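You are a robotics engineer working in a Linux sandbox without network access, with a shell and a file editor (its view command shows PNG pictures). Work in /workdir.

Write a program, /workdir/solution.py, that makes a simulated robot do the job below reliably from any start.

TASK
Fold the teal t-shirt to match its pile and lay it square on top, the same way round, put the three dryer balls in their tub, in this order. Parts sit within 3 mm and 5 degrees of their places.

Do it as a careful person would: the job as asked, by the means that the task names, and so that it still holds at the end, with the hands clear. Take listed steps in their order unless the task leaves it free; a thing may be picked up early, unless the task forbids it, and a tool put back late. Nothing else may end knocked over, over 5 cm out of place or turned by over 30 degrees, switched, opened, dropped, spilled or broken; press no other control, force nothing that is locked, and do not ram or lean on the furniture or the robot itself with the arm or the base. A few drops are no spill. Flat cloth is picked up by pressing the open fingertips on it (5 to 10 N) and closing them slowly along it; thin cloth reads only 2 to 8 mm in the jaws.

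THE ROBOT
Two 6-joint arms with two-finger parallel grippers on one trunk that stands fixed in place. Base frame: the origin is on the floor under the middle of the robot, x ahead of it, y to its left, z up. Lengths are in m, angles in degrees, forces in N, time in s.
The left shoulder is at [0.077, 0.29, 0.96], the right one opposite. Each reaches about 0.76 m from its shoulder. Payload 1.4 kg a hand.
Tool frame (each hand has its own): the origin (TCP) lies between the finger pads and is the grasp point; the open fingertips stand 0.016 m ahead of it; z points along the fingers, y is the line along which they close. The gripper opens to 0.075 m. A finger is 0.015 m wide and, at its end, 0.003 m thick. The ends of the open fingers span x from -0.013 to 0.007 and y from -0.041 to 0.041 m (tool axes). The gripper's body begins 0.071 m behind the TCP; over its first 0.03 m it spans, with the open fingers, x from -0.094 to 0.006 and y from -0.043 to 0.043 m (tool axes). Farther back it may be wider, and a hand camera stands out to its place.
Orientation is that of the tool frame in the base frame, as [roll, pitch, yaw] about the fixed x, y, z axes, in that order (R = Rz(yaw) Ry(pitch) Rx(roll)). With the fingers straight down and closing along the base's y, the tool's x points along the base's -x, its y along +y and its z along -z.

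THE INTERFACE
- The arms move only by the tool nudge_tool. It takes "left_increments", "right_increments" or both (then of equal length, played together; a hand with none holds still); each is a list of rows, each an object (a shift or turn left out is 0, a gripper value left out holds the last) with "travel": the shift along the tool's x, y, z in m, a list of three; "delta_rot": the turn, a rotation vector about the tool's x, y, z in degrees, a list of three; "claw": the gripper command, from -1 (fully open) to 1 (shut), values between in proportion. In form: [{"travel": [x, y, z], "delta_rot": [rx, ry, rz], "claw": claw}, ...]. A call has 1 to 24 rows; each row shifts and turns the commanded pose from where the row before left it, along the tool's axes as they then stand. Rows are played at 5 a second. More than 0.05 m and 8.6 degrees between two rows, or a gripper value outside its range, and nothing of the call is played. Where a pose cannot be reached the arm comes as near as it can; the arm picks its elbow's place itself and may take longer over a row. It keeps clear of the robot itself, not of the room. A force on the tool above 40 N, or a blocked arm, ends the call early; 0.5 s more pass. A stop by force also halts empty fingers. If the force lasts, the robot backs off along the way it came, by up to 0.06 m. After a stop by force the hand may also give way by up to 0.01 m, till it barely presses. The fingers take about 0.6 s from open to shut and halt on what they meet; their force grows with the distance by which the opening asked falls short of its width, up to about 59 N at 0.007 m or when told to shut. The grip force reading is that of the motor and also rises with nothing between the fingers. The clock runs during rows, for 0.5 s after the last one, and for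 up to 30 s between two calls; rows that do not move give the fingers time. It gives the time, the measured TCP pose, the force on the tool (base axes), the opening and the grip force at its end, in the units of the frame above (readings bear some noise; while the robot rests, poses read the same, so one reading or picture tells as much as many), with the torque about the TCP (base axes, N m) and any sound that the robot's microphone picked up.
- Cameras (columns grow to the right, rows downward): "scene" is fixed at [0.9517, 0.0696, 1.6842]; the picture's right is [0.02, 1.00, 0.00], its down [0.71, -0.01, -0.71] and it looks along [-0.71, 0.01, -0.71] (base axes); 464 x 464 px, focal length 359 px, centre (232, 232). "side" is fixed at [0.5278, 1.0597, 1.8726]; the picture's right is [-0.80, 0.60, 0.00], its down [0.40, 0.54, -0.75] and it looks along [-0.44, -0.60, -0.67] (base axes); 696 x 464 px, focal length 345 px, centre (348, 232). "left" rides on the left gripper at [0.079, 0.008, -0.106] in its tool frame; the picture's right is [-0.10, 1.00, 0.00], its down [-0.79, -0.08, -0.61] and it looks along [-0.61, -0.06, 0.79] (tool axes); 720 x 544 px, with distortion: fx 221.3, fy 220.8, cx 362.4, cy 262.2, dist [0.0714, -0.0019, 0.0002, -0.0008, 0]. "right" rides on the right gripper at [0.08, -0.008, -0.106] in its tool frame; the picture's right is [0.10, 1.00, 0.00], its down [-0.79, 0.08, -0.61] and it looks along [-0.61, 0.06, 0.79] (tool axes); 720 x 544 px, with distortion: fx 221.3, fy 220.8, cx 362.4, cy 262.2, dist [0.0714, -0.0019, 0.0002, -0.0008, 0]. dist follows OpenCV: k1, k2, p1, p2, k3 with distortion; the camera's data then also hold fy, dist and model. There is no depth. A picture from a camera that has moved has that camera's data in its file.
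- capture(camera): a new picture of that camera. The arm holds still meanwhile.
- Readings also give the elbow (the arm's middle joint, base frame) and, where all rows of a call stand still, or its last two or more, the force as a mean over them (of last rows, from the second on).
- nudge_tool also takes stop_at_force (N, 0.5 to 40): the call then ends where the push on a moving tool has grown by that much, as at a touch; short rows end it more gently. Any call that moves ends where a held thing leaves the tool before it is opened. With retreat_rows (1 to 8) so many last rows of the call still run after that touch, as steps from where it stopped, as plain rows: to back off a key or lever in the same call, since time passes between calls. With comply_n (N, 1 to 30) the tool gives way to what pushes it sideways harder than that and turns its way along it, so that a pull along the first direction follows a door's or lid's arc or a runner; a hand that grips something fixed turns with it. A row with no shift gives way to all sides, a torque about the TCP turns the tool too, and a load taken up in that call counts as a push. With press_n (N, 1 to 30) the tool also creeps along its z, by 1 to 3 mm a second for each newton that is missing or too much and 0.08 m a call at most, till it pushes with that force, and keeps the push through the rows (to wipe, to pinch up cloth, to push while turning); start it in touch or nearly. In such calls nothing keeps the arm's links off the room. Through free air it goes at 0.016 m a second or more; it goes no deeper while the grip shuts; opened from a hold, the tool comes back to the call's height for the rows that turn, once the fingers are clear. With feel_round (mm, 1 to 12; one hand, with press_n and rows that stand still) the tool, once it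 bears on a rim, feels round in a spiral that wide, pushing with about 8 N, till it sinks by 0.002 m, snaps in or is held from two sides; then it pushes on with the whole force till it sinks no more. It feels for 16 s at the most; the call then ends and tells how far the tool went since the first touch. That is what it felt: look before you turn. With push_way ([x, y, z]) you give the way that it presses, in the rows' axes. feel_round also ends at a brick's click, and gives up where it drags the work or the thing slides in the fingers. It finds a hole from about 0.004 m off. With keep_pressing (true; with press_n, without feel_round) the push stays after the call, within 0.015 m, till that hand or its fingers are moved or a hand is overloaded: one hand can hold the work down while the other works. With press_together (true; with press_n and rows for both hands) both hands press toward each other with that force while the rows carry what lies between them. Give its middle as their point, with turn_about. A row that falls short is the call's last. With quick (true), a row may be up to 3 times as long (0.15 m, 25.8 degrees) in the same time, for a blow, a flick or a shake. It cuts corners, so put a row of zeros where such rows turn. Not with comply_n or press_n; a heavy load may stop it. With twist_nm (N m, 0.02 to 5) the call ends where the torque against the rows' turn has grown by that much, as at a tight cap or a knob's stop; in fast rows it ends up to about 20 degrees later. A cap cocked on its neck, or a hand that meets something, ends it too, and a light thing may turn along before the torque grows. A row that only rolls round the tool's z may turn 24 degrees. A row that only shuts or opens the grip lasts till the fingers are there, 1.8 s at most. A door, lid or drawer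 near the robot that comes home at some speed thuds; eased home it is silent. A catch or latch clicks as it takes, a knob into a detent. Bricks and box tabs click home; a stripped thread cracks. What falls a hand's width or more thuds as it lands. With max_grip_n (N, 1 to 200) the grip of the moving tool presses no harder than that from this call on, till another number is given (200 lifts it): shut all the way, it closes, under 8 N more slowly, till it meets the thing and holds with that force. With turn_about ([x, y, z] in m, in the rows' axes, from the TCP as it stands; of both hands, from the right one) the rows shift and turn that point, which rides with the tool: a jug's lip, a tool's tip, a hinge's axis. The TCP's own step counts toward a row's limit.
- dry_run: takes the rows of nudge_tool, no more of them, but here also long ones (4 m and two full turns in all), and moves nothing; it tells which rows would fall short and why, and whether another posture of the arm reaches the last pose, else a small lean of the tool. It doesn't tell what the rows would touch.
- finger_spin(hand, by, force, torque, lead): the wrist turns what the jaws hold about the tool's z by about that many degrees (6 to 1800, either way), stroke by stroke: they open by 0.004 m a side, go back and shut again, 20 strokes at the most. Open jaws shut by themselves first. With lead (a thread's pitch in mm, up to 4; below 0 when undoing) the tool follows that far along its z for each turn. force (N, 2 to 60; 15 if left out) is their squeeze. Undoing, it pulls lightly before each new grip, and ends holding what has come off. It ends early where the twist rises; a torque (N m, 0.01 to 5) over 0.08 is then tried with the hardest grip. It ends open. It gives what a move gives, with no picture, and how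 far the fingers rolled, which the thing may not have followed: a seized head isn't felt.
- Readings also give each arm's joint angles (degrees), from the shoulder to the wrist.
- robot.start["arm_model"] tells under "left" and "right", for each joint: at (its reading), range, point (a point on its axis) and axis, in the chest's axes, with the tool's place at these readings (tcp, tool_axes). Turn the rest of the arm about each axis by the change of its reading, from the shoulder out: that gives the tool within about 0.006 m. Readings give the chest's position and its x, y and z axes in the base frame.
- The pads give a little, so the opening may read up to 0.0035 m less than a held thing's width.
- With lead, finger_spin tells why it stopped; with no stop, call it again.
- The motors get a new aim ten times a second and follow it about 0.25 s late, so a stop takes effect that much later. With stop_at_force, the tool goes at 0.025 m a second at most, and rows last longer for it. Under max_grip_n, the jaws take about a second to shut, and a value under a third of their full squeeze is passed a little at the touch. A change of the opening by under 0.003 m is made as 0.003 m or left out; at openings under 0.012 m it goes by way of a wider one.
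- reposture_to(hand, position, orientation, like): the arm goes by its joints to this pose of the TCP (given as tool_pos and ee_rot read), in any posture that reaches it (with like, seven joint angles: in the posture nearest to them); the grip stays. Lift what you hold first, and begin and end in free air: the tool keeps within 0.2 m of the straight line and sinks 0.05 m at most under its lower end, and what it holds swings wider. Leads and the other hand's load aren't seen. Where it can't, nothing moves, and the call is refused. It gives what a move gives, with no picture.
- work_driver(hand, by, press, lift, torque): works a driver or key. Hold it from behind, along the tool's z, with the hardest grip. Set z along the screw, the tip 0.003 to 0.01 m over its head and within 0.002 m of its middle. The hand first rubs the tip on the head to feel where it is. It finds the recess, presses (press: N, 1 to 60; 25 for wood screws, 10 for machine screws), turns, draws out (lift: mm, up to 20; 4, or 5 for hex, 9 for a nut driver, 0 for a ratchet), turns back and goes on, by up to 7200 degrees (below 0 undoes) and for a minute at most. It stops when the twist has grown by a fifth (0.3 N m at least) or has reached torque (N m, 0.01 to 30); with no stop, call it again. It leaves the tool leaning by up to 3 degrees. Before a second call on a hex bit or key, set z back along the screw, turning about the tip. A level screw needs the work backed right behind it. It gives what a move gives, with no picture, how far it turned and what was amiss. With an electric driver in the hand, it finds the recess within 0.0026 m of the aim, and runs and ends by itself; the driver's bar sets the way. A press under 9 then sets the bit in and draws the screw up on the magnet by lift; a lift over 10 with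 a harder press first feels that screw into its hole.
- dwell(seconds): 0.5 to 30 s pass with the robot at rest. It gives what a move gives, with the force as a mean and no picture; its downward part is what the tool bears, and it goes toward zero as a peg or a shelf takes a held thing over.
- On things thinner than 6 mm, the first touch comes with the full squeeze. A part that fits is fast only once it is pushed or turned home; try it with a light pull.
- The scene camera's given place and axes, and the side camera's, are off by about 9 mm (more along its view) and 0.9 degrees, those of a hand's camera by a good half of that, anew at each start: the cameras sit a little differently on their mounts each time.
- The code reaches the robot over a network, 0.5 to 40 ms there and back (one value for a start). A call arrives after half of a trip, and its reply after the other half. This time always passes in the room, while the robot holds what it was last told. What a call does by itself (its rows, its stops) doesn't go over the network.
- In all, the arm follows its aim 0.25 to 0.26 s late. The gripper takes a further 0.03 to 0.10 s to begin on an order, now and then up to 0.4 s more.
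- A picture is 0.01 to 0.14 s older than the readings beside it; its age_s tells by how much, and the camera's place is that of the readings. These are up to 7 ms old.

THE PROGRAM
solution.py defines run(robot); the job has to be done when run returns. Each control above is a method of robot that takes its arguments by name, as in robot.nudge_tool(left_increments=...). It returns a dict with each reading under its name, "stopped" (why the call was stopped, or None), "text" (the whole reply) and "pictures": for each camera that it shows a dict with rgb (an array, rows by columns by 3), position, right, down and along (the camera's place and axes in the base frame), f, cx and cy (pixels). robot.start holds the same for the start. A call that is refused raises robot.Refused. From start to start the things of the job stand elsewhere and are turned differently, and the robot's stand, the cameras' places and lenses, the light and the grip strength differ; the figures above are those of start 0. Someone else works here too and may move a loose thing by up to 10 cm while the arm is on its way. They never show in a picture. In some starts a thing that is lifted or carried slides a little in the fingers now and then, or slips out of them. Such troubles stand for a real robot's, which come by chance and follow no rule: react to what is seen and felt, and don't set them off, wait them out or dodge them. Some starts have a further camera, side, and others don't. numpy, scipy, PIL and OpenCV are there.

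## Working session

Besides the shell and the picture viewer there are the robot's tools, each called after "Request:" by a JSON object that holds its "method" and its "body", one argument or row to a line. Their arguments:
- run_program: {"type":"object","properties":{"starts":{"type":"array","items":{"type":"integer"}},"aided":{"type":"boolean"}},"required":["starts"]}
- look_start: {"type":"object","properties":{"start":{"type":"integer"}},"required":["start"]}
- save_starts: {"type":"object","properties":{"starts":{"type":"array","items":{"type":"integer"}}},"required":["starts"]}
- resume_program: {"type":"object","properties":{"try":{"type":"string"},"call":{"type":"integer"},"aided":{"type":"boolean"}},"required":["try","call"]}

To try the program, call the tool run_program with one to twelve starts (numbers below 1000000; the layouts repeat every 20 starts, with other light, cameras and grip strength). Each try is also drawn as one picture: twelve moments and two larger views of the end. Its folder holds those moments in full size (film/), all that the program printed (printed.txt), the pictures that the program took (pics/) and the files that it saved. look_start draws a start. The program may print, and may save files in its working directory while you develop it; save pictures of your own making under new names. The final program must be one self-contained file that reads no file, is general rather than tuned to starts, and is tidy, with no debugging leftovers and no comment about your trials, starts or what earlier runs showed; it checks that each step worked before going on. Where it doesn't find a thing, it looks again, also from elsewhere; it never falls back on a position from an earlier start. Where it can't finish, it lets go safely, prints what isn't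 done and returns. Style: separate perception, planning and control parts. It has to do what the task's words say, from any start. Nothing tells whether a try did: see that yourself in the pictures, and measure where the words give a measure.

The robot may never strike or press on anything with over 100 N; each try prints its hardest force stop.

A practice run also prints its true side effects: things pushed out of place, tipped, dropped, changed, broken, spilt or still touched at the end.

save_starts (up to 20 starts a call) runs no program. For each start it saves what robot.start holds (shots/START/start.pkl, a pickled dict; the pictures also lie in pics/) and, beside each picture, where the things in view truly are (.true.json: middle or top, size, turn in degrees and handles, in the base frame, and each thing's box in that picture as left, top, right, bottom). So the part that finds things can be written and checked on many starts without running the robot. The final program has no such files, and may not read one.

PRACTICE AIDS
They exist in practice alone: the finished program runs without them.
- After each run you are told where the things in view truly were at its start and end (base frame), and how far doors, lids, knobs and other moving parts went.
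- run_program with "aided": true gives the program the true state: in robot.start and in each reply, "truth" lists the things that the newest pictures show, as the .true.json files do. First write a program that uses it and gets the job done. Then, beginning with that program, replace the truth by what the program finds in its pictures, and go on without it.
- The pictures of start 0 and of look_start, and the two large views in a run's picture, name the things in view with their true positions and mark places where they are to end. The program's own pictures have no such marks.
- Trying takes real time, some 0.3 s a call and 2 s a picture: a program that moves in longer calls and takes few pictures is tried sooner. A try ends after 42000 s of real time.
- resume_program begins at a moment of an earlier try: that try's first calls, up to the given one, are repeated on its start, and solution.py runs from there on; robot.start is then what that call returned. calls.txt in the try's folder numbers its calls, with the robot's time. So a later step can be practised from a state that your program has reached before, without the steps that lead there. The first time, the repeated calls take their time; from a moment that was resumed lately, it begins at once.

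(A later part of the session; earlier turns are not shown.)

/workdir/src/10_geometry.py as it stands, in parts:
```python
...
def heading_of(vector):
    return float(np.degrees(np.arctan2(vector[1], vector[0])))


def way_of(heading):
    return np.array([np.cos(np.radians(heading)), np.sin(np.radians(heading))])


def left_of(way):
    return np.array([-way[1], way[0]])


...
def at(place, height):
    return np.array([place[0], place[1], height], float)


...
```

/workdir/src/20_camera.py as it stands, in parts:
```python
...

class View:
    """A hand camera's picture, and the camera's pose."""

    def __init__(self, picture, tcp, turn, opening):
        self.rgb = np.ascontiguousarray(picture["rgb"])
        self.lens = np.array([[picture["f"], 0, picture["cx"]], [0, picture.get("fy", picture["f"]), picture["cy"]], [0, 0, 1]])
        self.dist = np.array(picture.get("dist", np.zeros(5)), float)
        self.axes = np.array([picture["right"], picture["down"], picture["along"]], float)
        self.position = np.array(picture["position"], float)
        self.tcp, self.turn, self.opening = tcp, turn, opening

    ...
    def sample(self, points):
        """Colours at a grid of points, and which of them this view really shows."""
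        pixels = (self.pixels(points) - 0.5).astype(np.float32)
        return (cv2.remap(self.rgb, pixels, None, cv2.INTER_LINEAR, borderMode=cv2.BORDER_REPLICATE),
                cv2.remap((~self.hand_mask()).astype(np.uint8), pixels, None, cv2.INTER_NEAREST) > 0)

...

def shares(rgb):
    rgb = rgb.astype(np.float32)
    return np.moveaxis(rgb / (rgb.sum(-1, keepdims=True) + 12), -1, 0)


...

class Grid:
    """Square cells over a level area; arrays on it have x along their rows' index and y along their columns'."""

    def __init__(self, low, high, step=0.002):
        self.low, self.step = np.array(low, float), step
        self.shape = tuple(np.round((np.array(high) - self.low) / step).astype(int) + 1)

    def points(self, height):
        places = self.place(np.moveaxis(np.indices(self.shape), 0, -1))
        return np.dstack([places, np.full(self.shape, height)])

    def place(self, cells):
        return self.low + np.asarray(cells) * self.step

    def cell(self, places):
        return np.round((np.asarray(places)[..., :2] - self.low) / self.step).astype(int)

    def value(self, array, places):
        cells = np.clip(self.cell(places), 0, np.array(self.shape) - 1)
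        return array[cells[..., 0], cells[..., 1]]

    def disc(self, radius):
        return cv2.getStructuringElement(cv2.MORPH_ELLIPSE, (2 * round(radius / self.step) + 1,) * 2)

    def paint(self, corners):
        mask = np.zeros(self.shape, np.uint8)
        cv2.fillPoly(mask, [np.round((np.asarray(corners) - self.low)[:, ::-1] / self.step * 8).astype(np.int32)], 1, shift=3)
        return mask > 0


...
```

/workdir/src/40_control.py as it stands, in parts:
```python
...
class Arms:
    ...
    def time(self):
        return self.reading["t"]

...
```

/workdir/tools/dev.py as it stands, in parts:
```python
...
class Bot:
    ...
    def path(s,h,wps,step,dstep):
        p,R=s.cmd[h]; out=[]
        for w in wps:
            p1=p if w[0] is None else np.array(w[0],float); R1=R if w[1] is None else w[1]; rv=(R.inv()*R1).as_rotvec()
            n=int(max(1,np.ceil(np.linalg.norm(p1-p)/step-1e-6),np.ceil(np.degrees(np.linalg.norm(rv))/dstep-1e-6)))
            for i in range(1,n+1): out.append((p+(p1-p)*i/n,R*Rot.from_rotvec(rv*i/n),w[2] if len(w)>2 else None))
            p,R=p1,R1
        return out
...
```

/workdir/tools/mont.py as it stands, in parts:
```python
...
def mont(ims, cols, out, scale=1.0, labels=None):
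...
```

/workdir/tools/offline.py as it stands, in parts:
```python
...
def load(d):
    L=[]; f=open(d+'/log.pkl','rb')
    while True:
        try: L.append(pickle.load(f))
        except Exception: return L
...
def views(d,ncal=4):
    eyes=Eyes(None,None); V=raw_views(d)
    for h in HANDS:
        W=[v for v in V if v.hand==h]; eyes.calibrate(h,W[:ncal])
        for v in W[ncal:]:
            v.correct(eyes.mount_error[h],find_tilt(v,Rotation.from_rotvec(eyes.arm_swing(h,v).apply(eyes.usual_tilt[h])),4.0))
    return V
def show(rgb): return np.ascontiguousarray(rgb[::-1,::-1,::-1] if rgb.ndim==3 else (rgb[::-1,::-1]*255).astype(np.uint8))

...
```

View /workdir/start0/pics/000_scene.png

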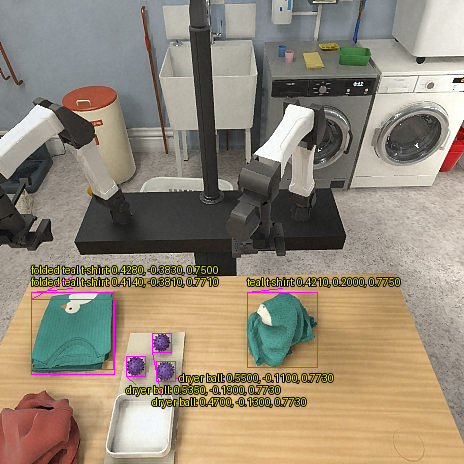

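```bash
cd /workdir; ls runs view; ls runs/006_start0 runs/005_start0 runs/005_start0/*/ | head -120; cat tools/mont.py
```

```text
runs:
002_start1
003_start0
005_start0
005_start1
005_start10
005_start13
005_start14
005_start15
005_start17
005_start2
005_start4
005_start5
005_start6
005_start8
006_start0
006_start1
006_start2
006_start3
006_start7
006_start9
007_start11
007_start14

view:
a.png
all.png
b.png
runs/005_start0:
calls.txt
film
film.png
log.pkl
my
pics
printed.txt
solution.py

runs/005_start0/film/:
00_0s.png
01_11s.png
02_13s.png
03_21s.png
04_28s.png
05_37s.png
06_45s.png
07_47s.png
08_64s.png
09_72s.png
10_78s.png
11_81s.png

runs/005_start0/my/:
002_left_cal0.jpg
003_right_cal0.jpg
005_left_cal1.jpg
006_right_cal1.jpg
008_left_cal2.jpg
009_right_cal2.jpg
011_left_cal3.jpg
012_right_cal3.jpg
014_left_cal4.jpg
015_right_cal4.jpg
023_left_touch.jpg
024_right_touch.jpg
025_scene_touch.jpg
026_side_touch.jpg
032_side_hang.jpg
033_scene_hang.jpg
034_right_hang.jpg
038_side_laid0.jpg
039_scene_laid0.jpg
040_right_laid0.jpg
041_left_laid0.jpg
044_left_above.jpg
047_left_pinched.jpg
049_side_hang.jpg
050_scene_hang.jpg
051_right_hang.jpg
055_side_laid1.jpg
056_scene_laid1.jpg
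057_right_laid1.jpg
058_left_laid1.jpg
061_left_above.jpg
064_left_pinched.jpg
066_side_hang.jpg
067_scene_hang.jpg
068_right_hang.jpg
072_side_laid2.jpg
073_scene_laid2.jpg
074_right_laid2.jpg
075_left_laid2.jpg
078_left_above.jpg
081_left_pinched.jpg
083_side_hang.jpg
084_scene_hang.jpg
085_right_hang.jpg

runs/005_start0/pics/:
000_left.json
000_left.png
000_right.json
000_right.png
000_scene.json
000_scene.png
000_side.json
000_side.png
002_left.json
002_left.png
003_right.json
003_right.png
005_left.json
005_left.png
006_right.json
006_right.png
008_left.json
008_left.png
009_right.json
009_right.png
012_left.json
012_left.png
013_right.json
013_right.png
015_left.json
015_left.png
016_right.json
016_right.png
025_left.json
025_left.png
026_right.json
026_right.png
027_scene.json
027_scene.png
028_side.json
028_side.png
035_side.json
035_side.png
036_scene.json
036_scene.png
037_right.json
037_right.png
042_side.json
042_side.png
043_scene.json
043_scene.png
044_right.json
044_right.png
045_left.json
import sys, cv2, numpy as np
def mont(ims, cols, out, scale=1.0, labels=None):
    ims=[cv2.imread(i) if isinstance(i,str) else i for i in ims]
    ims=[cv2.resize(i,None,fx=scale,fy=scale,interpolation=cv2.INTER_AREA if scale<1 else cv2.INTER_CUBIC) for i in ims]
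    h=max(i.shape[0] for i in ims); w=max(i.shape[1] for i in ims)
    rows=(len(ims)+cols-1)//cols
    M=np.zeros((rows*h,cols*w,3),np.uint8)
    for k,i in enumerate(ims):
        if i.ndim==2: i=cv2.cvtColor(i,cv2.COLOR_GRAY2BGR)
        r,c=divmod(k,cols); M[r*h:r*h+i.shape[0],c*w:c*w+i.shape[1]]=i
        if labels: cv2.putText(M,str(labels[k]),(c*w+4,r*h+16),0,0.55,(0,0,0),3); cv2.putText(M,str(labels[k]),(c*w+4,r*h+16),0,0.55,(0,255,255),1)
    cv2.imwrite(out,M)
if __name__=='__main__':
    import os
    mont(sys.argv[4:],int(sys.argv[2]),sys.argv[1],float(sys.argv[3]),[os.path.basename(a)[:-4] for a in sys.argv[4:]])
```

```bash
cd /workdir; python - <<'E'
import sys; sys.path.insert(0,'tools')
from mont import mont
import glob,cv2
ims=[];lab=[]
for st in (0,1,2,4,5,6):
    for f in sorted(glob.glob(f'runs/005_start{st}/my/*scene_laid*.jpg'))[:3]+sorted(glob.glob(f'runs/005_start{st}/my/*side_hang*.jpg'))[-1:]:
        im=cv2.imread(f); im=cv2.resize(im,None,fx=400/im.shape[0],fy=400/im.shape[0]); ims.append(im[:, :460] if im.shape[1]<470 else im[:,70:530]); lab.append(f'{st} '+f.split('/')[-1])
mont(ims,4,'view/a.png',0.9,lab)
E
```

```text
(no output)
```

View /workdir/view/a.png

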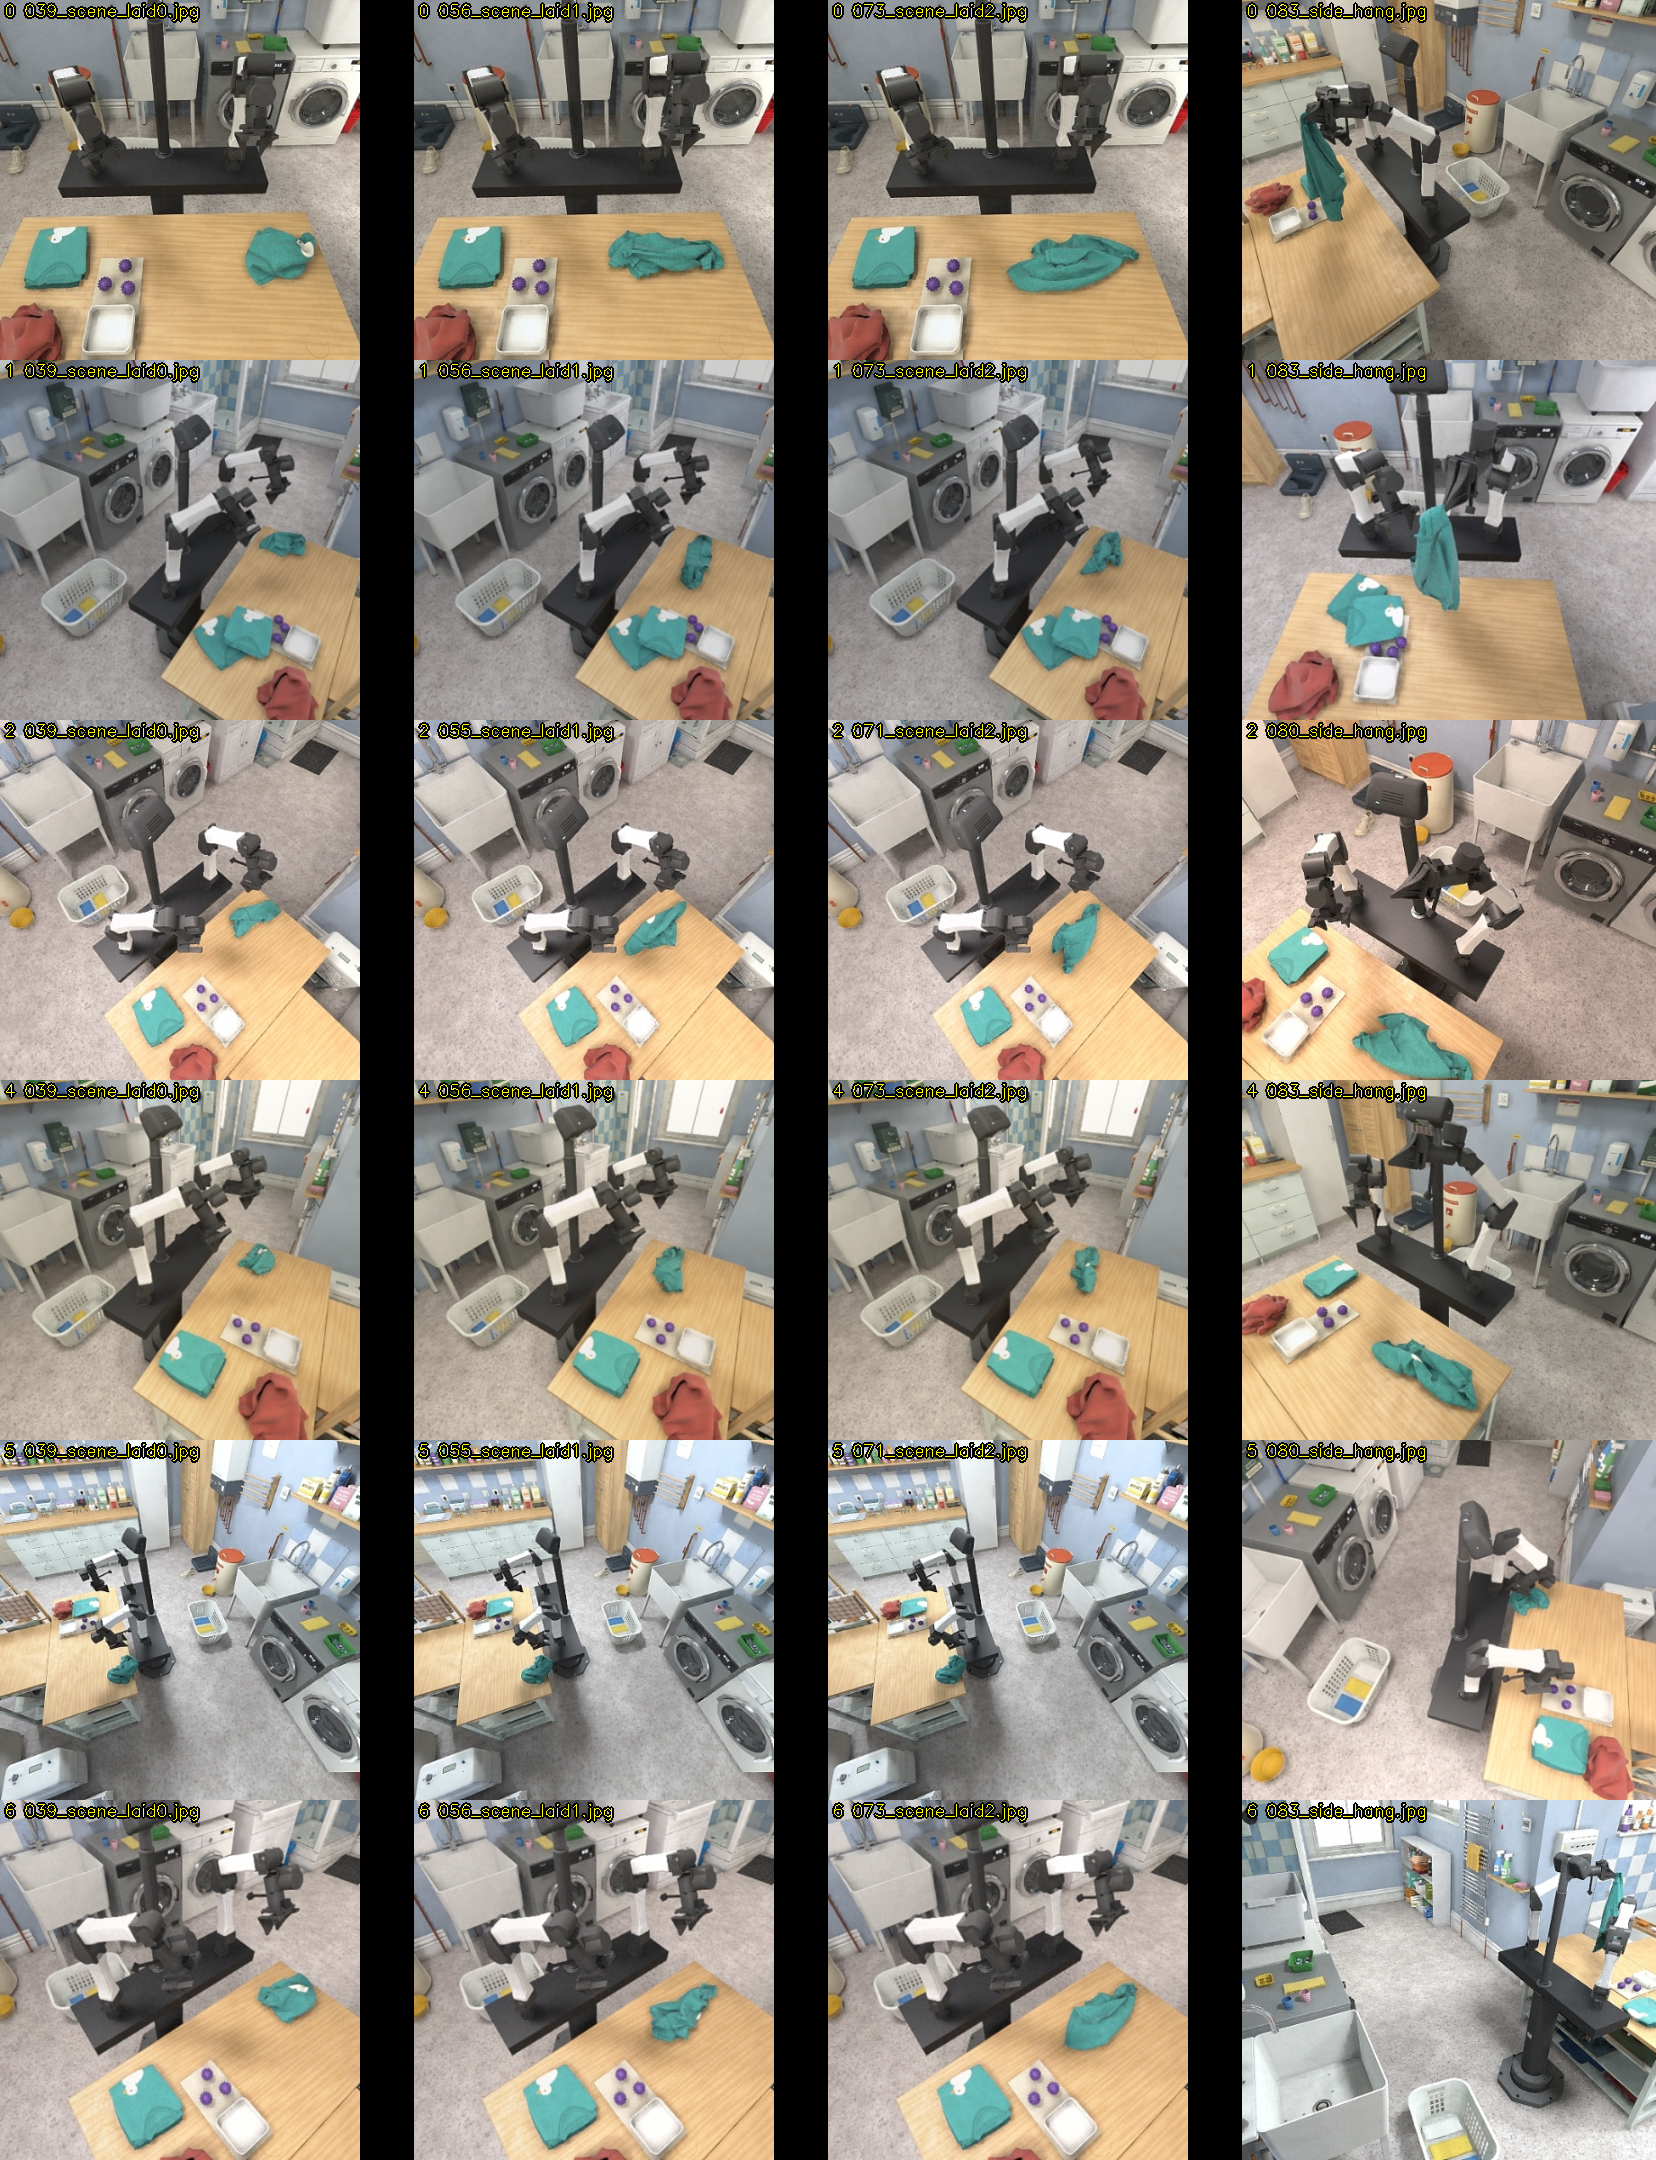

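```bash
cd /workdir; which gcc cc g++ clang tcc rustc go as ld 2>/dev/null; python -V; python -c "import numba" 2>&1|tail -1; python - <<'E'
exec(open('/workdir/tools/offline.py').read())
ims=[];lab=[]
for d in sorted(glob.glob('/workdir/runs/00[67]_start*'))[:8:2]:
    V=views(d)[:8]
    for v in V:
        rgb,sh=v.sample(Grid((0.12,-0.7),(0.9,0.7),0.004).points(0.745)); rgb[~sh]//=4; ims.append(show(rgb)); lab.append(d[-2:]+v.hand)
mont(ims,4,'view/a.png',1.1,lab)
L=load(d); 
for t in L[0]['truth']: print(t)
E
```

```text
Python 3.13.15
ModuleNotFoundError: No module named 'numba'
{'name': 'teal t-shirt', 'centre': [0.421, 0.2, 0.775], 'corners': [[0.449, 0.3, 0.746], [0.324, 0.266, 0.75], [0.383, 0.115, 0.75], [0.53, 0.132, 0.744]], 'top_z': 0.867, 'own_corners': [[0.502, 0.195, 0.742], [0.426, 0.177, 0.741], [0.404, 0.298, 0.741], [0.482, 0.127, 0.743]], 'lies_open': 0.17, 'neck': [0.33, 0.253, 0.741]}
{'name': 'dryer ball', 'centre': [0.55, -0.11, 0.773], 'size': [0.049, 0.049, 0.048], 'yaw': -90.0, 'tilt': 0, 'foot_top_z': [0.749, 0.797]}
{'name': 'dryer ball', 'centre': [0.535, -0.19, 0.773], 'size': [0.049, 0.049, 0.048], 'yaw': -50.0, 'tilt': 0, 'foot_top_z': [0.749, 0.797]}
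{'name': 'dryer ball', 'centre': [0.47, -0.13, 0.773], 'size': [0.049, 0.049, 0.048], 'yaw': -10.0, 'tilt': 0, 'foot_top_z': [0.749, 0.797]}
{'name': 'folded teal t-shirt', 'centre': [0.427, -0.379, 0.771], 'size': [0.215, 0.244, 0.021], 'yaw': -91.0, 'tilt': 0, 'foot_top_z': [0.761, 0.781]}
{'name': 'folded teal t-shirt', 'centre': [0.436, -0.388, 0.75], 'size': [0.215, 0.244, 0.021], 'yaw': -94.0, 'tilt': 0, 'foot_top_z': [0.738, 0.762]}
```

View /workdir/view/a.png

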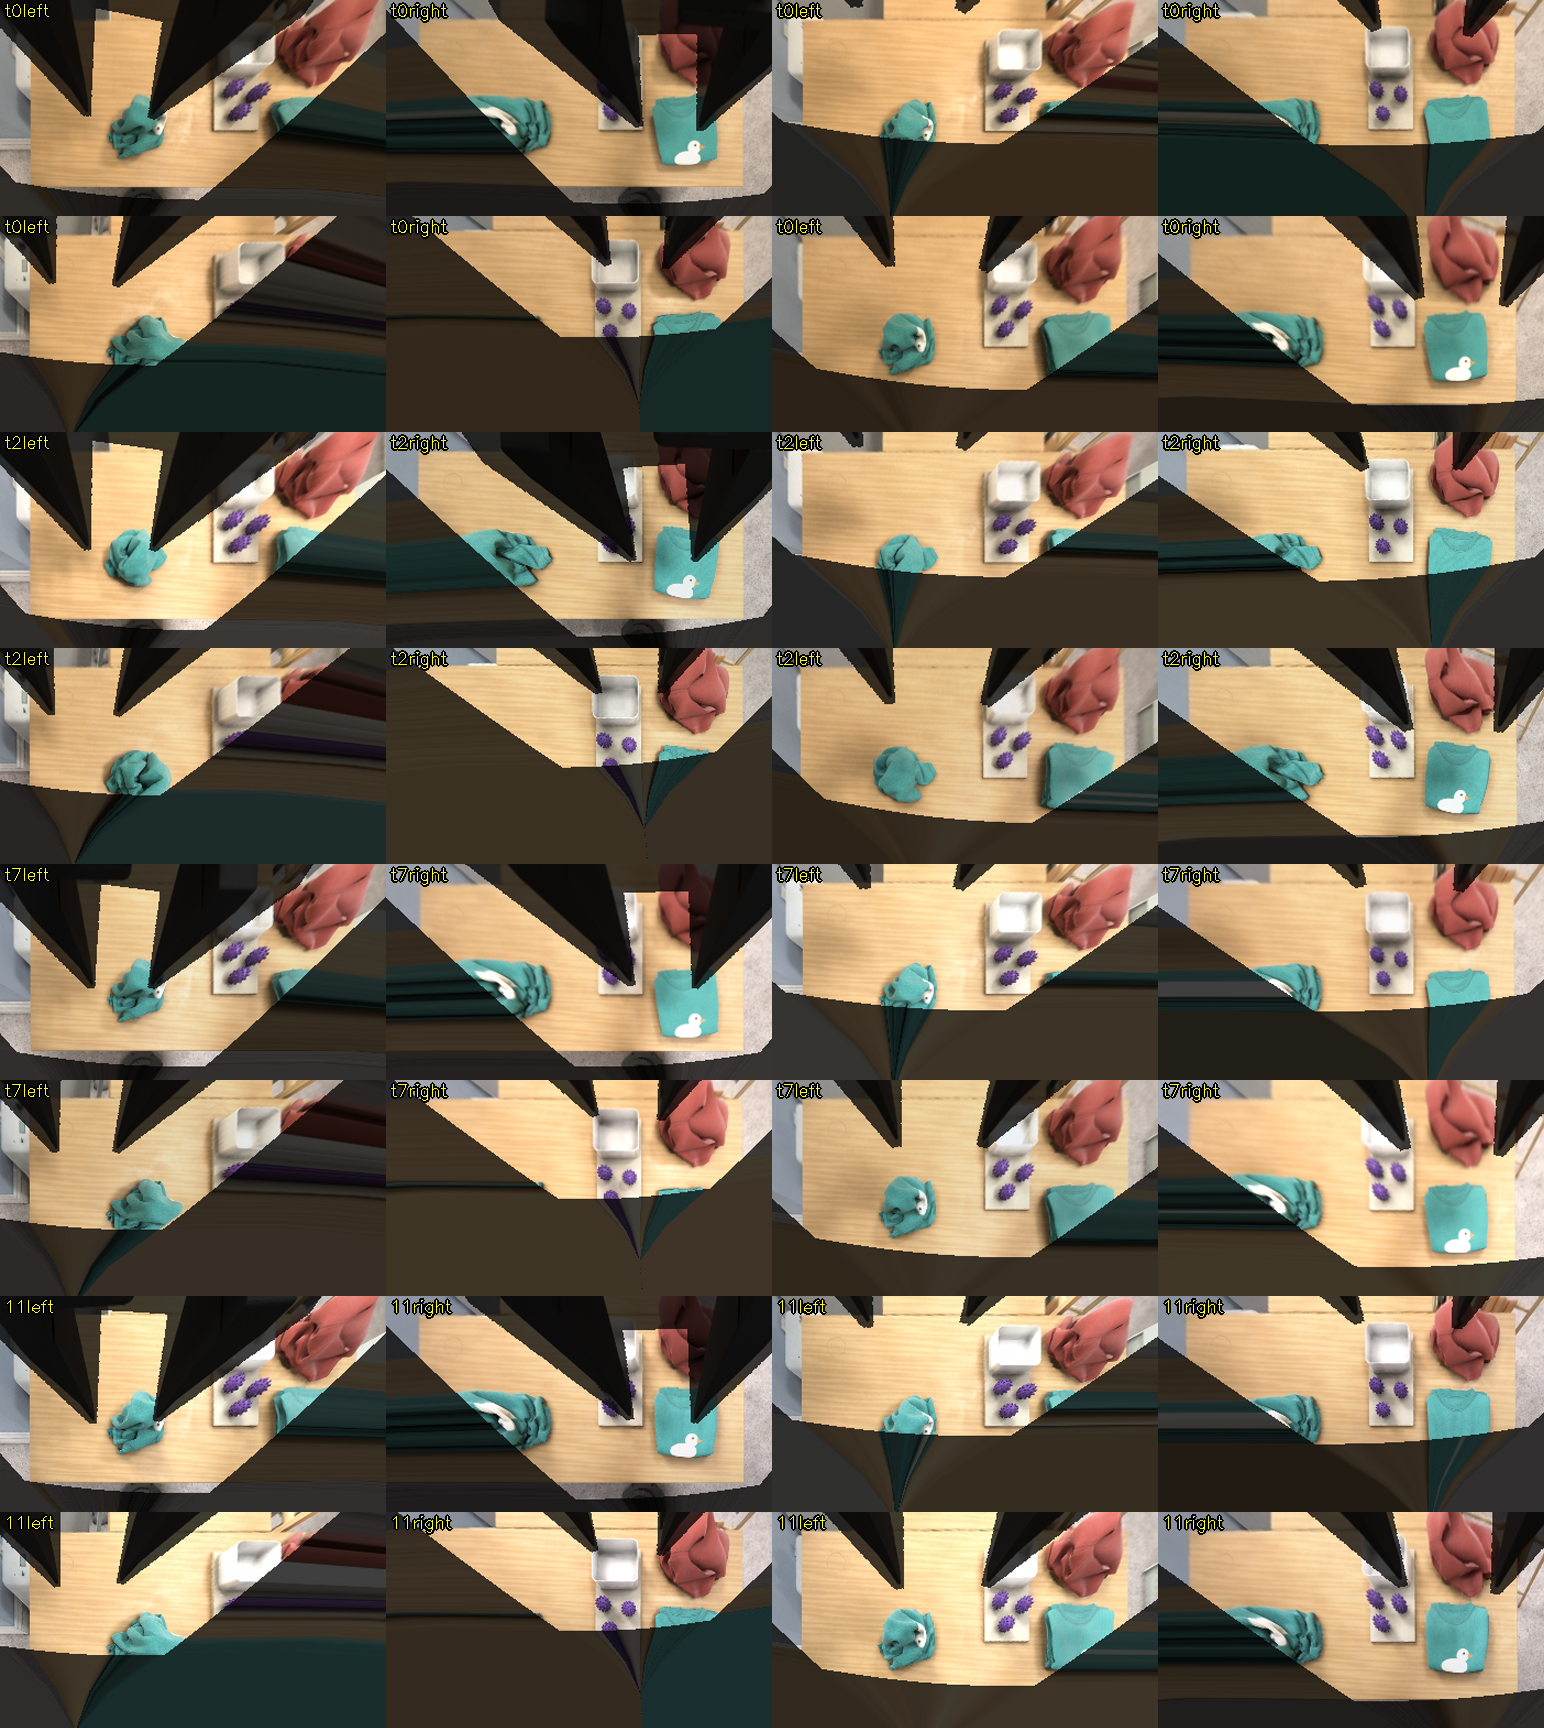

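```bash
cd /workdir; python - <<'E'
import re
s=open('src/20_camera.py').read()
a=s.index('def shares(rgb):'); b=s.index('class Grid:')
s=s[:a]+'''def chroma(rgb):
    """How much redder, and how much bluer, than green each pixel is, as logarithms."""
    logs = np.log(rgb.astype(np.float32) + 8)
    return logs[..., 0] - logs[..., 1], logs[..., 2] - logs[..., 1]


def balanced(rgb):
    """The picture with its blue scaled so that the wooden top has the same tint under any colour cast."""
    red, blue = chroma(rgb[::4, ::4])
    warm = (red > 0) & (red < 0.4) & (blue < -0.18) & (blue > -0.6) & (rgb[::4, ::4, 1] > 90)
    gain = np.exp(WOOD_BLUE - np.median(blue[warm])) if warm.mean() > 0.04 else 1.0
    return np.clip(rgb * np.array([1, 1, gain], np.float32), 0, 255).astype(np.uint8)


def is_teal(rgb):
    red, blue = chroma(rgb)
    return (red < -0.17) & (blue > -0.35) & (blue < 0.12) & (rgb[..., 1] > 30)


def is_wood(rgb):
    red, blue = chroma(rgb)
    return (red > -0.03) & (red < 0.4) & (blue < WOOD_BLUE + 0.1) & (blue > -0.6) & (rgb[..., 1] > 70)


def is_purple(rgb):
    red, blue = chroma(rgb)
    return (blue > 0.22) & (red > 0.05)


def is_white(rgb):
    red, blue = chroma(rgb)
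    return (np.abs(red) < 0.17) & (np.abs(blue) < 0.16) & (rgb[..., 1] > 110)


'''+s[b:]
s=s.replace('''class View:
''','''WOOD_BLUE = -0.33


class View:
''',1).replace('np.ascontiguousarray(picture["rgb"])','balanced(np.asarray(picture["rgb"]))')
open('src/20_camera.py','w').write(s)
E
python - <<'E'
exec(open('/workdir/tools/offline.py').read())
ims=[];lab=[]
g=Grid((0.12,-0.7),(0.9,0.7),0.004)
for d in sorted(glob.glob('/workdir/runs/00[67]_start*')):
    V=views(d)[:8]
    for v in (V[2],V[3],V[6],V[7]):
        rgb,sh=v.sample(g.points(0.745)); o=np.zeros_like(rgb); o[is_wood(rgb)]=(150,110,40); o[is_white(rgb)]=255; o[is_teal(rgb)]=(0,200,160); o[is_purple(rgb)]=(200,0,255); o[~sh]=40; ims.append(show(o)); lab.append(d[-2:]+v.hand)
mont(ims,4,'view/a.png',1.1,lab)
E
```

```text
(no output)
```

View /workdir/view/a.png

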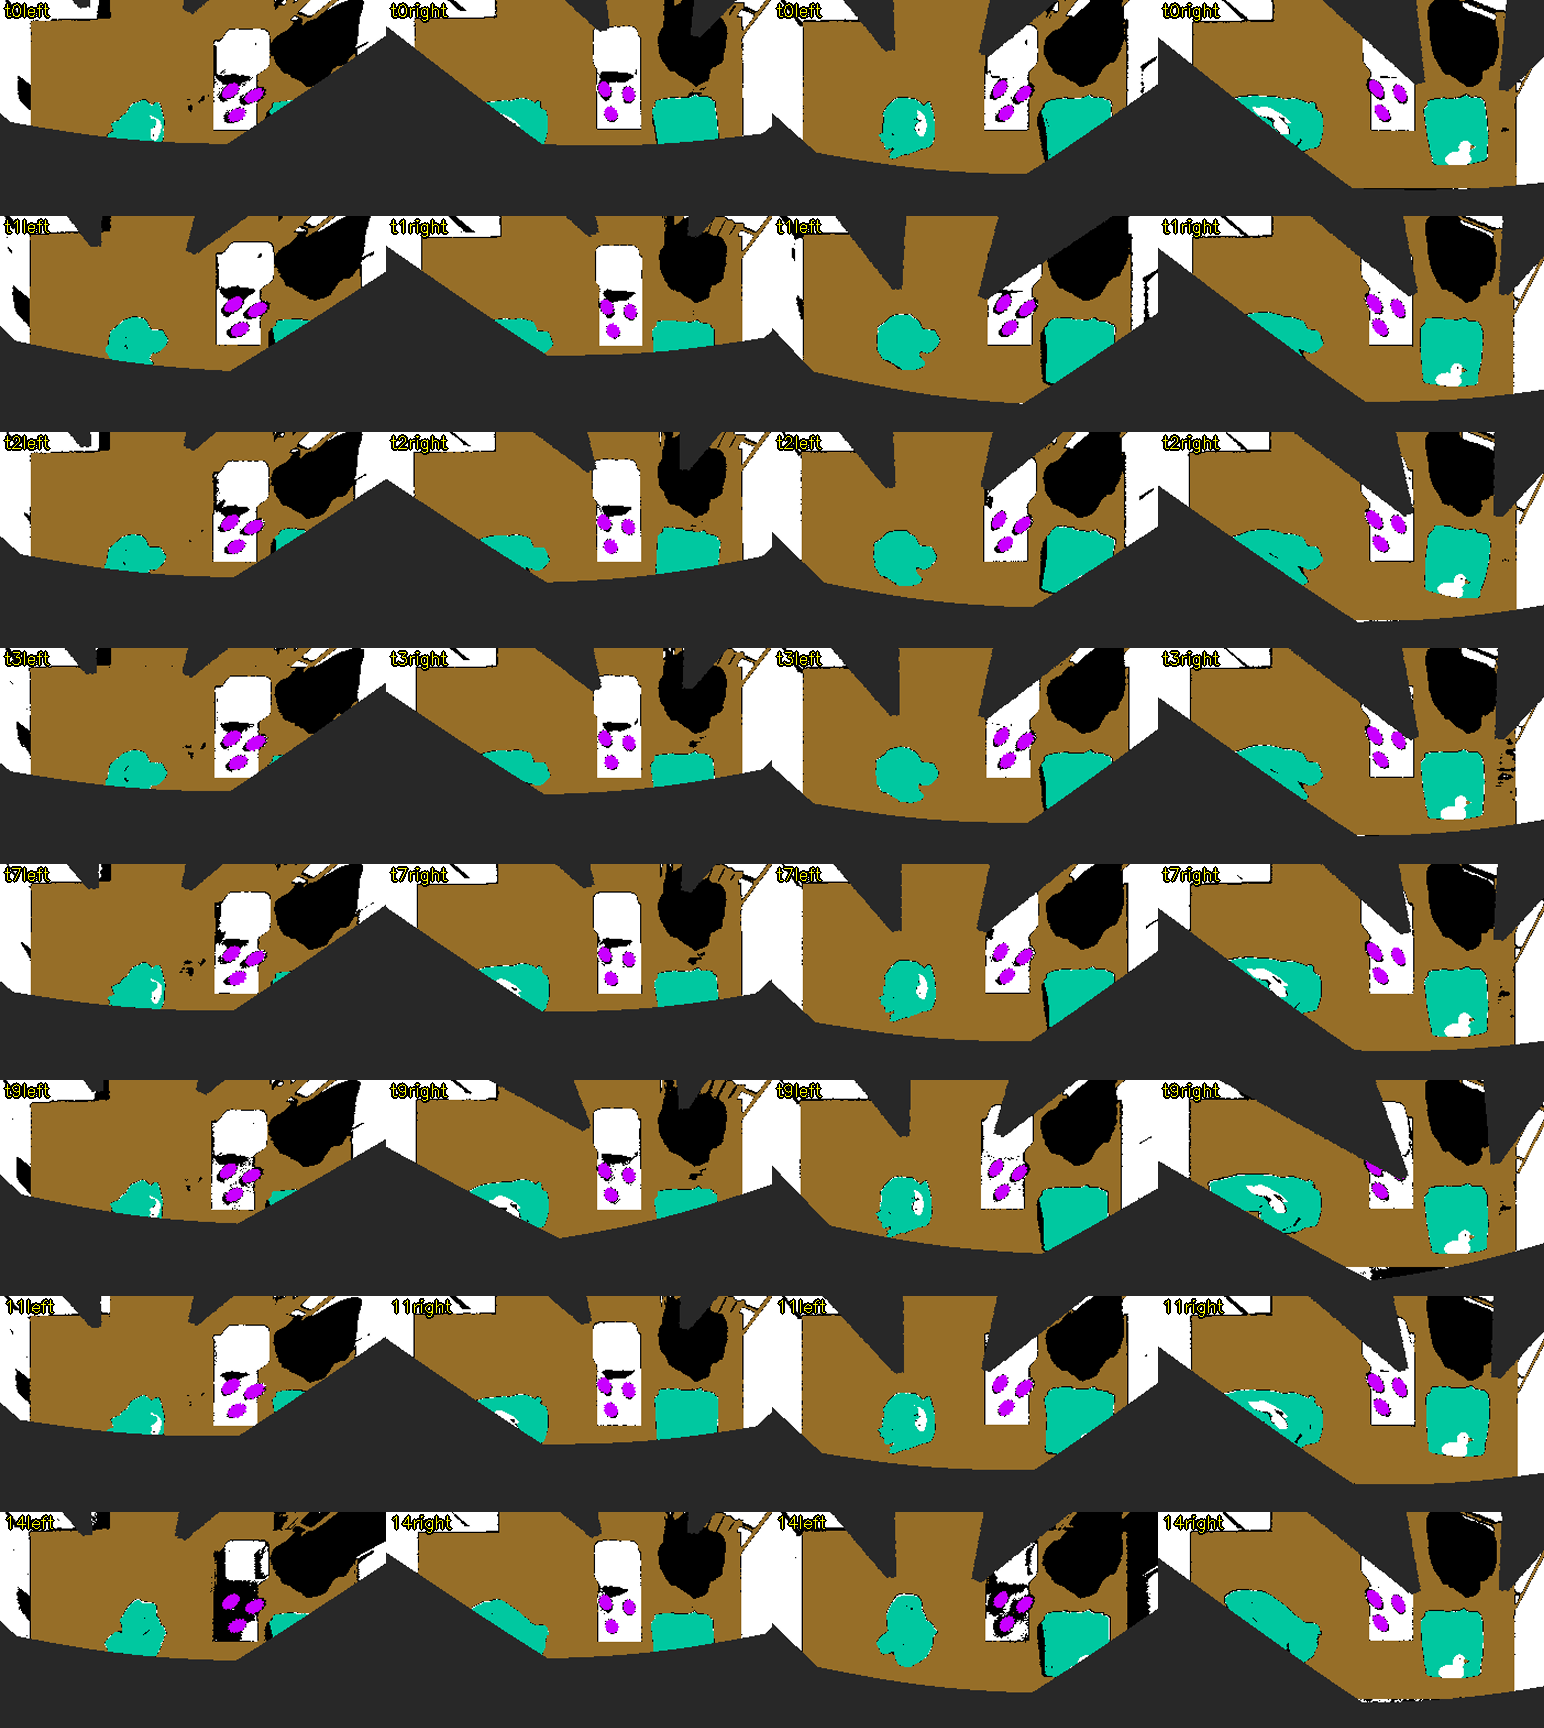

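```bash
cd /workdir; python - <<'E'
s=open('src/20_camera.py').read()
a=s.index('def balanced(rgb):'); b=s.index('def is_teal')
s=s[:a]+'''def balanced(rgb):
    """The picture with its red and blue scaled so that the wooden top has the same tint under any colour cast."""
    few = rgb[::4, ::4]
    red, blue = chroma(few)
    wood = (red > 0) & (red < 0.4) & (blue < -0.18) & (blue > -0.6) & (few[..., 1] > 90) & (few[..., 0] < 248)
    if wood.mean() < 0.02:
        return np.ascontiguousarray(rgb)
    gains = np.exp([WOOD_RED - np.median(red[wood]), 0, WOOD_BLUE - np.median(blue[wood])])
    return np.clip(rgb * gains, 0, 255).astype(np.uint8)


'''+s[b:]
s=s.replace('WOOD_BLUE = -0.33','WOOD_RED, WOOD_BLUE = 0.19, -0.33').replace('(red > -0.03) & (red < 0.4) & (blue < WOOD_BLUE + 0.1)','(red > -0.1) & (red < 0.4) & (blue < WOOD_BLUE + 0.1)')
open('src/20_camera.py','w').write(s)
E
cat > src/22_scene.py <<'E'


# ======================================================================================
# Perception: the table and the things on it
# ======================================================================================

WORK_AREA = Grid((0.12, -0.7), (0.9, 0.7))
BALL_RADIUS = 0.0245


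@dataclass
class Box:
    """A level rectangle: its middle, the way of its length, length, width and height above the floor."""
    middle: np.ndarray
    way: np.ndarray
    length: float
    width: float
    height: float

    def place(self, along, across):
        return self.middle + along * self.way + across * left_of(self.way)

    def local(self, places):
        return (np.asarray(places)[..., :2] - self.middle) @ np.column_stack([self.way, left_of(self.way)])

    def corners(self, margin=0.0):
        return np.array([self.place(a * (self.length / 2 + margin), b * (self.width / 2 + margin))
                         for a, b in ((-1, -1), (-1, 1), (1, 1), (1, -1))])


@dataclass
class Table:
    """The top's height, its near and left edges, and where its free part ends on the right."""
    height: float
    near: float
    left: float
    right: float


@dataclass
class Cloth:
    """A teal thing from above: the cells that it covers, those of its white print, and the cells in sight."""
    grid: Grid
    mask: np.ndarray
    printed: np.ndarray
    seen: np.ndarray

    @property
    def places(self):
        return places_of(self.grid, self.mask)

    @property
    def area(self):
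        return self.mask.sum() * self.grid.step ** 2

    @property
    def rim(self):
        contours = cv2.findContours(self.mask.astype(np.uint8), cv2.RETR_EXTERNAL, cv2.CHAIN_APPROX_NONE)[0]
        return self.grid.place(max(contours, key=len)[:, 0, ::-1])


def blobs(grid, mask, least_area):
    """The connected parts of a mask, largest first."""
    _, labels, stats, _ = cv2.connectedComponentsWithStats(mask.astype(np.uint8))
    order = 1 + np.argsort(-stats[1:, cv2.CC_STAT_AREA])
    return [labels == index for index in order if stats[index, cv2.CC_STAT_AREA] * grid.step ** 2 > least_area]


def morph(grid, mask, operation, radius):
    return cv2.morphologyEx(mask.astype(np.uint8), operation, grid.disc(radius)) > 0


def places_of(grid, mask):
    return grid.place(np.argwhere(mask))


def hull_of(grid, mask):
    return grid.paint(cv2.convexHull(places_of(grid, mask).astype(np.float32))[:, 0])


def from_above(views, grid, height):
    """The views blended into one picture of a level plane, the steepest counting most; and the cells in sight."""
    points = grid.points(height)
    total, weights = np.zeros(points.shape), np.zeros(grid.shape)
    for view in views:
        rgb, shown = view.sample(points)
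        steepness = (view.position[2] - height) / np.linalg.norm(points - view.position, axis=-1)
        weight = steepness ** 12 * np.minimum(ndimage.distance_transform_edt(shown) * grid.step, 0.03)
        total += rgb * weight[..., None]
        weights += weight
    return (total / np.maximum(weights, 1e-30)[..., None]).astype(np.uint8), weights > 0


def find_height(views, grid, heights, test):
    """The height at which the views agree best about what passes a colour test."""
    def discord(height):
        samples = [view.sample(grid.points(height)) for view in views]
        shown = np.sum([shown for _, shown in samples], axis=0)
        passed = np.sum([test(rgb) & shown for rgb, shown in samples], axis=0)
        return (passed * (shown - passed)).sum() / max((passed * (shown - 1)).sum(), 1) if (passed > 1).any() else 1.0

    return float(min(heights, key=discord))


def box_around(places, toward, height, trim=0.015):
    """The rectangle that places fill, its length about along toward; small bumps on its sides are left out."""
    best = None
    for heading in heading_of(toward) + np.arange(-45.0, 45.0, 1.0):
        axes = np.column_stack([way_of(heading), left_of(way_of(heading))])
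        low, high = np.quantile(places[::3] @ axes, [trim, 1 - trim], axis=0)
        if best is None or np.prod(high - low) < np.prod(best[2]):
            best = axes @ (low + high) / 2, axes[:, 0], high - low
    return Box(best[0], best[1], *(best[2] / (1 - 2 * trim)), height)


def find_table_height(views):
    coarse = Grid((0.15, -0.7), (0.9, 0.7), 0.006)
    height = find_height(views, coarse, np.arange(0.6, 0.9, 0.02), is_wood)
    return find_height(views, coarse, height + np.arange(-0.02, 0.021, 0.004), is_wood)


def find_table(views, height):
    """The table's free part, which ends on the right at the board with the balls; None if it is not in sight."""
    grid = WORK_AREA
    rgb, seen = from_above(views, grid, height)
    bare = seen & (is_wood(rgb) | is_teal(rgb))
    parts = blobs(grid, morph(grid, morph(grid, bare, cv2.MORPH_CLOSE, 0.004), cv2.MORPH_OPEN, 0.006), 0.2)
    if not parts:
        return None
    top = parts[0]
    near = grid.low[0] + grid.step * np.quantile(top.argmax(0)[top.any(0)], 0.2)
    rows = top[grid.cell([near + 0.1, 0])[0]:grid.cell([near + 0.5, 0])[0]]
    left = grid.low[1] + grid.step * np.median(rows.shape[1] - 1 - rows[:, ::-1].argmax(1))
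    things = blobs(grid, morph(grid, seen & ~top, cv2.MORPH_OPEN, 0.02), 0.01)
    boards = [thing for thing in things if (thing & is_purple(rgb)).sum() * grid.step ** 2 > BALL_RADIUS ** 2]
    if not boards:
        return None
    return Table(height, near, left, float(np.quantile(places_of(grid, boards[0])[:, 1], 0.99)))


def find_cloths(views, height, grid=WORK_AREA, least_area=0.008):
    """The teal things, largest first."""
    rgb, seen = from_above(views, grid, height)
    dyed = morph(grid, morph(grid, is_teal(rgb) & seen, cv2.MORPH_CLOSE, 0.002), cv2.MORPH_OPEN, 0.002)
    white = morph(grid, is_white(rgb) & seen, cv2.MORPH_OPEN, 0.004)
    patches = blobs(grid, white, 0.00015)
    printed = np.zeros(grid.shape, bool)
    for patch in patches:
        rim = morph(grid, patch, cv2.MORPH_DILATE, 0.008) & ~morph(grid, patch, cv2.MORPH_DILATE, 0.004) & seen
        if rim.any() and dyed[rim].mean() > 0.4 and patch.sum() * grid.step ** 2 < 0.012:
            printed |= patch
    joined = dyed | morph(grid, dyed | printed, cv2.MORPH_CLOSE, 0.006) & morph(grid, printed, cv2.MORPH_DILATE, 0.008)
    return [Cloth(grid, ndimage.binary_fill_holes(part), printed & part, seen) for part in blobs(grid, joined, least_area)]


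def find_pile(views, height):
    """The top of the pile, its length pointing from the printed fold to the collar; None if it is not in sight."""
    best = None
    for cloth in find_cloths(views, height):
        if cloth.printed.any():
            box = box_around(cloth.places, cloth.places.mean(0) - places_of(cloth.grid, cloth.printed).mean(0), height)
            shape = cloth.grid.paint(box.corners())
            fullness = (cloth.mask & shape).sum() / (cloth.mask | shape).sum()
            if fullness > 0.88 and box.middle[1] < 0 and (best is None or fullness > best[0]):
                best = fullness, box
    return best and best[1]


def find_balls(views, height, grid=WORK_AREA):
    """Middles of the purple balls, taken to lie at this height."""
    rgb, seen = from_above(views, grid, height)
    depth = ndimage.distance_transform_edt(morph(grid, is_purple(rgb) & seen, cv2.MORPH_CLOSE, 0.004)) * grid.step
    depth = cv2.GaussianBlur(depth, (0, 0), 0.003 / grid.step)
    balls = []
    while depth.max() > 0.4 * BALL_RADIUS and len(balls) < 6:
        peak = grid.place(np.unravel_index(depth.argmax(), depth.shape))
        apart = np.linalg.norm(grid.points(height)[..., :2] - peak, axis=-1)
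        core = depth * (apart < 0.6 * BALL_RADIUS) > 0.7 * depth.max()
        balls.append(at(places_of(grid, core).mean(0), height))
        depth[apart < 1.5 * BALL_RADIUS] = 0
    return balls
E
cat > tools/t_scene.py <<'E'
exec(open('/workdir/tools/offline.py').read())
ims=[]
for d in sorted(glob.glob('/workdir/runs/00[67]_start*')):
    V=views(d)[:8]; t=time.time(); L=load(d); tr=L[0]['truth']; R=[v for v in V if v.hand=='right']; W=[V[i] for i in (2,3,6,7)]
    h=find_table_height(W); tb=find_table(W+V[:2],0.74); t1=time.time()-t
    p=find_pile([R[1],R[3]],0.781); P=[x for x in tr if x['name'].startswith('folded')][0]
    p2=find_pile([R[0],R[1],R[3]],0.781)
    bh=find_height(W,Grid((0.3,-0.4),(0.8,0.1),0.003),np.arange(0.75,0.81,0.003),is_purple); B=find_balls([R[1]],bh)
    TB=np.array([x['centre'] for x in tr if x['name']=='dryer ball'])
    print(d[-8:],'h %.3f near %.3f left %.3f right %.3f'%(h,tb.near,tb.left,tb.right),'| pile',*[(np.round((q.middle-P['centre'][:2])*1000),round(heading_of(q.way)-P['yaw']-90),round(q.length*1000),round(q.width*1000)) for q in (p,p2) if q],'| balls %.3f'%bh,[round(1000*np.linalg.norm(TB[:,:2]-b[:2],axis=1).min()) for b in B],'%.1f %.1f'%(t1,time.time()-t))
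    g=Grid((0.2,-0.55),(0.8,0.0),0.0015)
    ims.append(show(from_above([R[1],R[3]],g,0.785)[0]))
mont(ims,4,'view/a.png',1.0)
E
python tools/t_scene.py
```

```text
6_start0 h 0.752 near 0.222 left 0.594 right -0.054 | pile (array([-5.,  1.]), 0, 232, 203) (array([-4.,  1.]), -1, 228, 202) | balls 0.771 [9, 10, 13] 0.4 0.8
6_start1 h 0.756 near 0.222 left 0.594 right -0.064 | pile (array([-5.,  1.]), -2, 221, 197) (array([-4.,  1.]), 1, 221, 196) | balls 0.780 [6, 5, 4] 0.4 0.7
6_start2 h 0.748 near 0.222 left 0.594 right -0.054 | pile (array([-3., -2.]), 0, 226, 204) (array([-3., -1.]), 0, 225, 203) | balls 0.774 [6, 8, 6] 0.3 0.7
6_start3 h 0.752 near 0.222 left 0.594 right -0.060 | pile (array([-3., -2.]), -1, 225, 201) (array([-3., -1.]), -1, 224, 199) | balls 0.777 [3, 4, 3] 0.4 0.7
6_start7 h 0.752 near 0.222 left 0.592 right -0.056 | pile (array([-5.,  0.]), -1, 225, 199) (array([-4., -0.]), 0, 224, 198) | balls 0.774 [3, 4, 4] 0.4 0.8
6_start9 h 0.748 near 0.216 left 0.594 right -0.054 | pile (array([-3., -2.]), 1, 223, 200) (array([-5., -3.]), -1, 226, 200) | balls 0.768 [7, 7, 10] 0.4 0.8
_start11 h 0.752 near 0.224 left 0.594 right -0.054 | pile (array([-4., -3.]), 0, 227, 204) (array([-3., -3.]), 1, 227, 202) | balls 0.774 [6, 8, 9] 0.4 0.8
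_start14 h 0.752 near 0.224 left 0.594 right -0.058 | pile (array([-5.,  1.]), -2, 221, 198) (array([-5.,  2.]), 0, 221, 198) | balls 0.774 [2, 3, 4] 0.4 0.8
```

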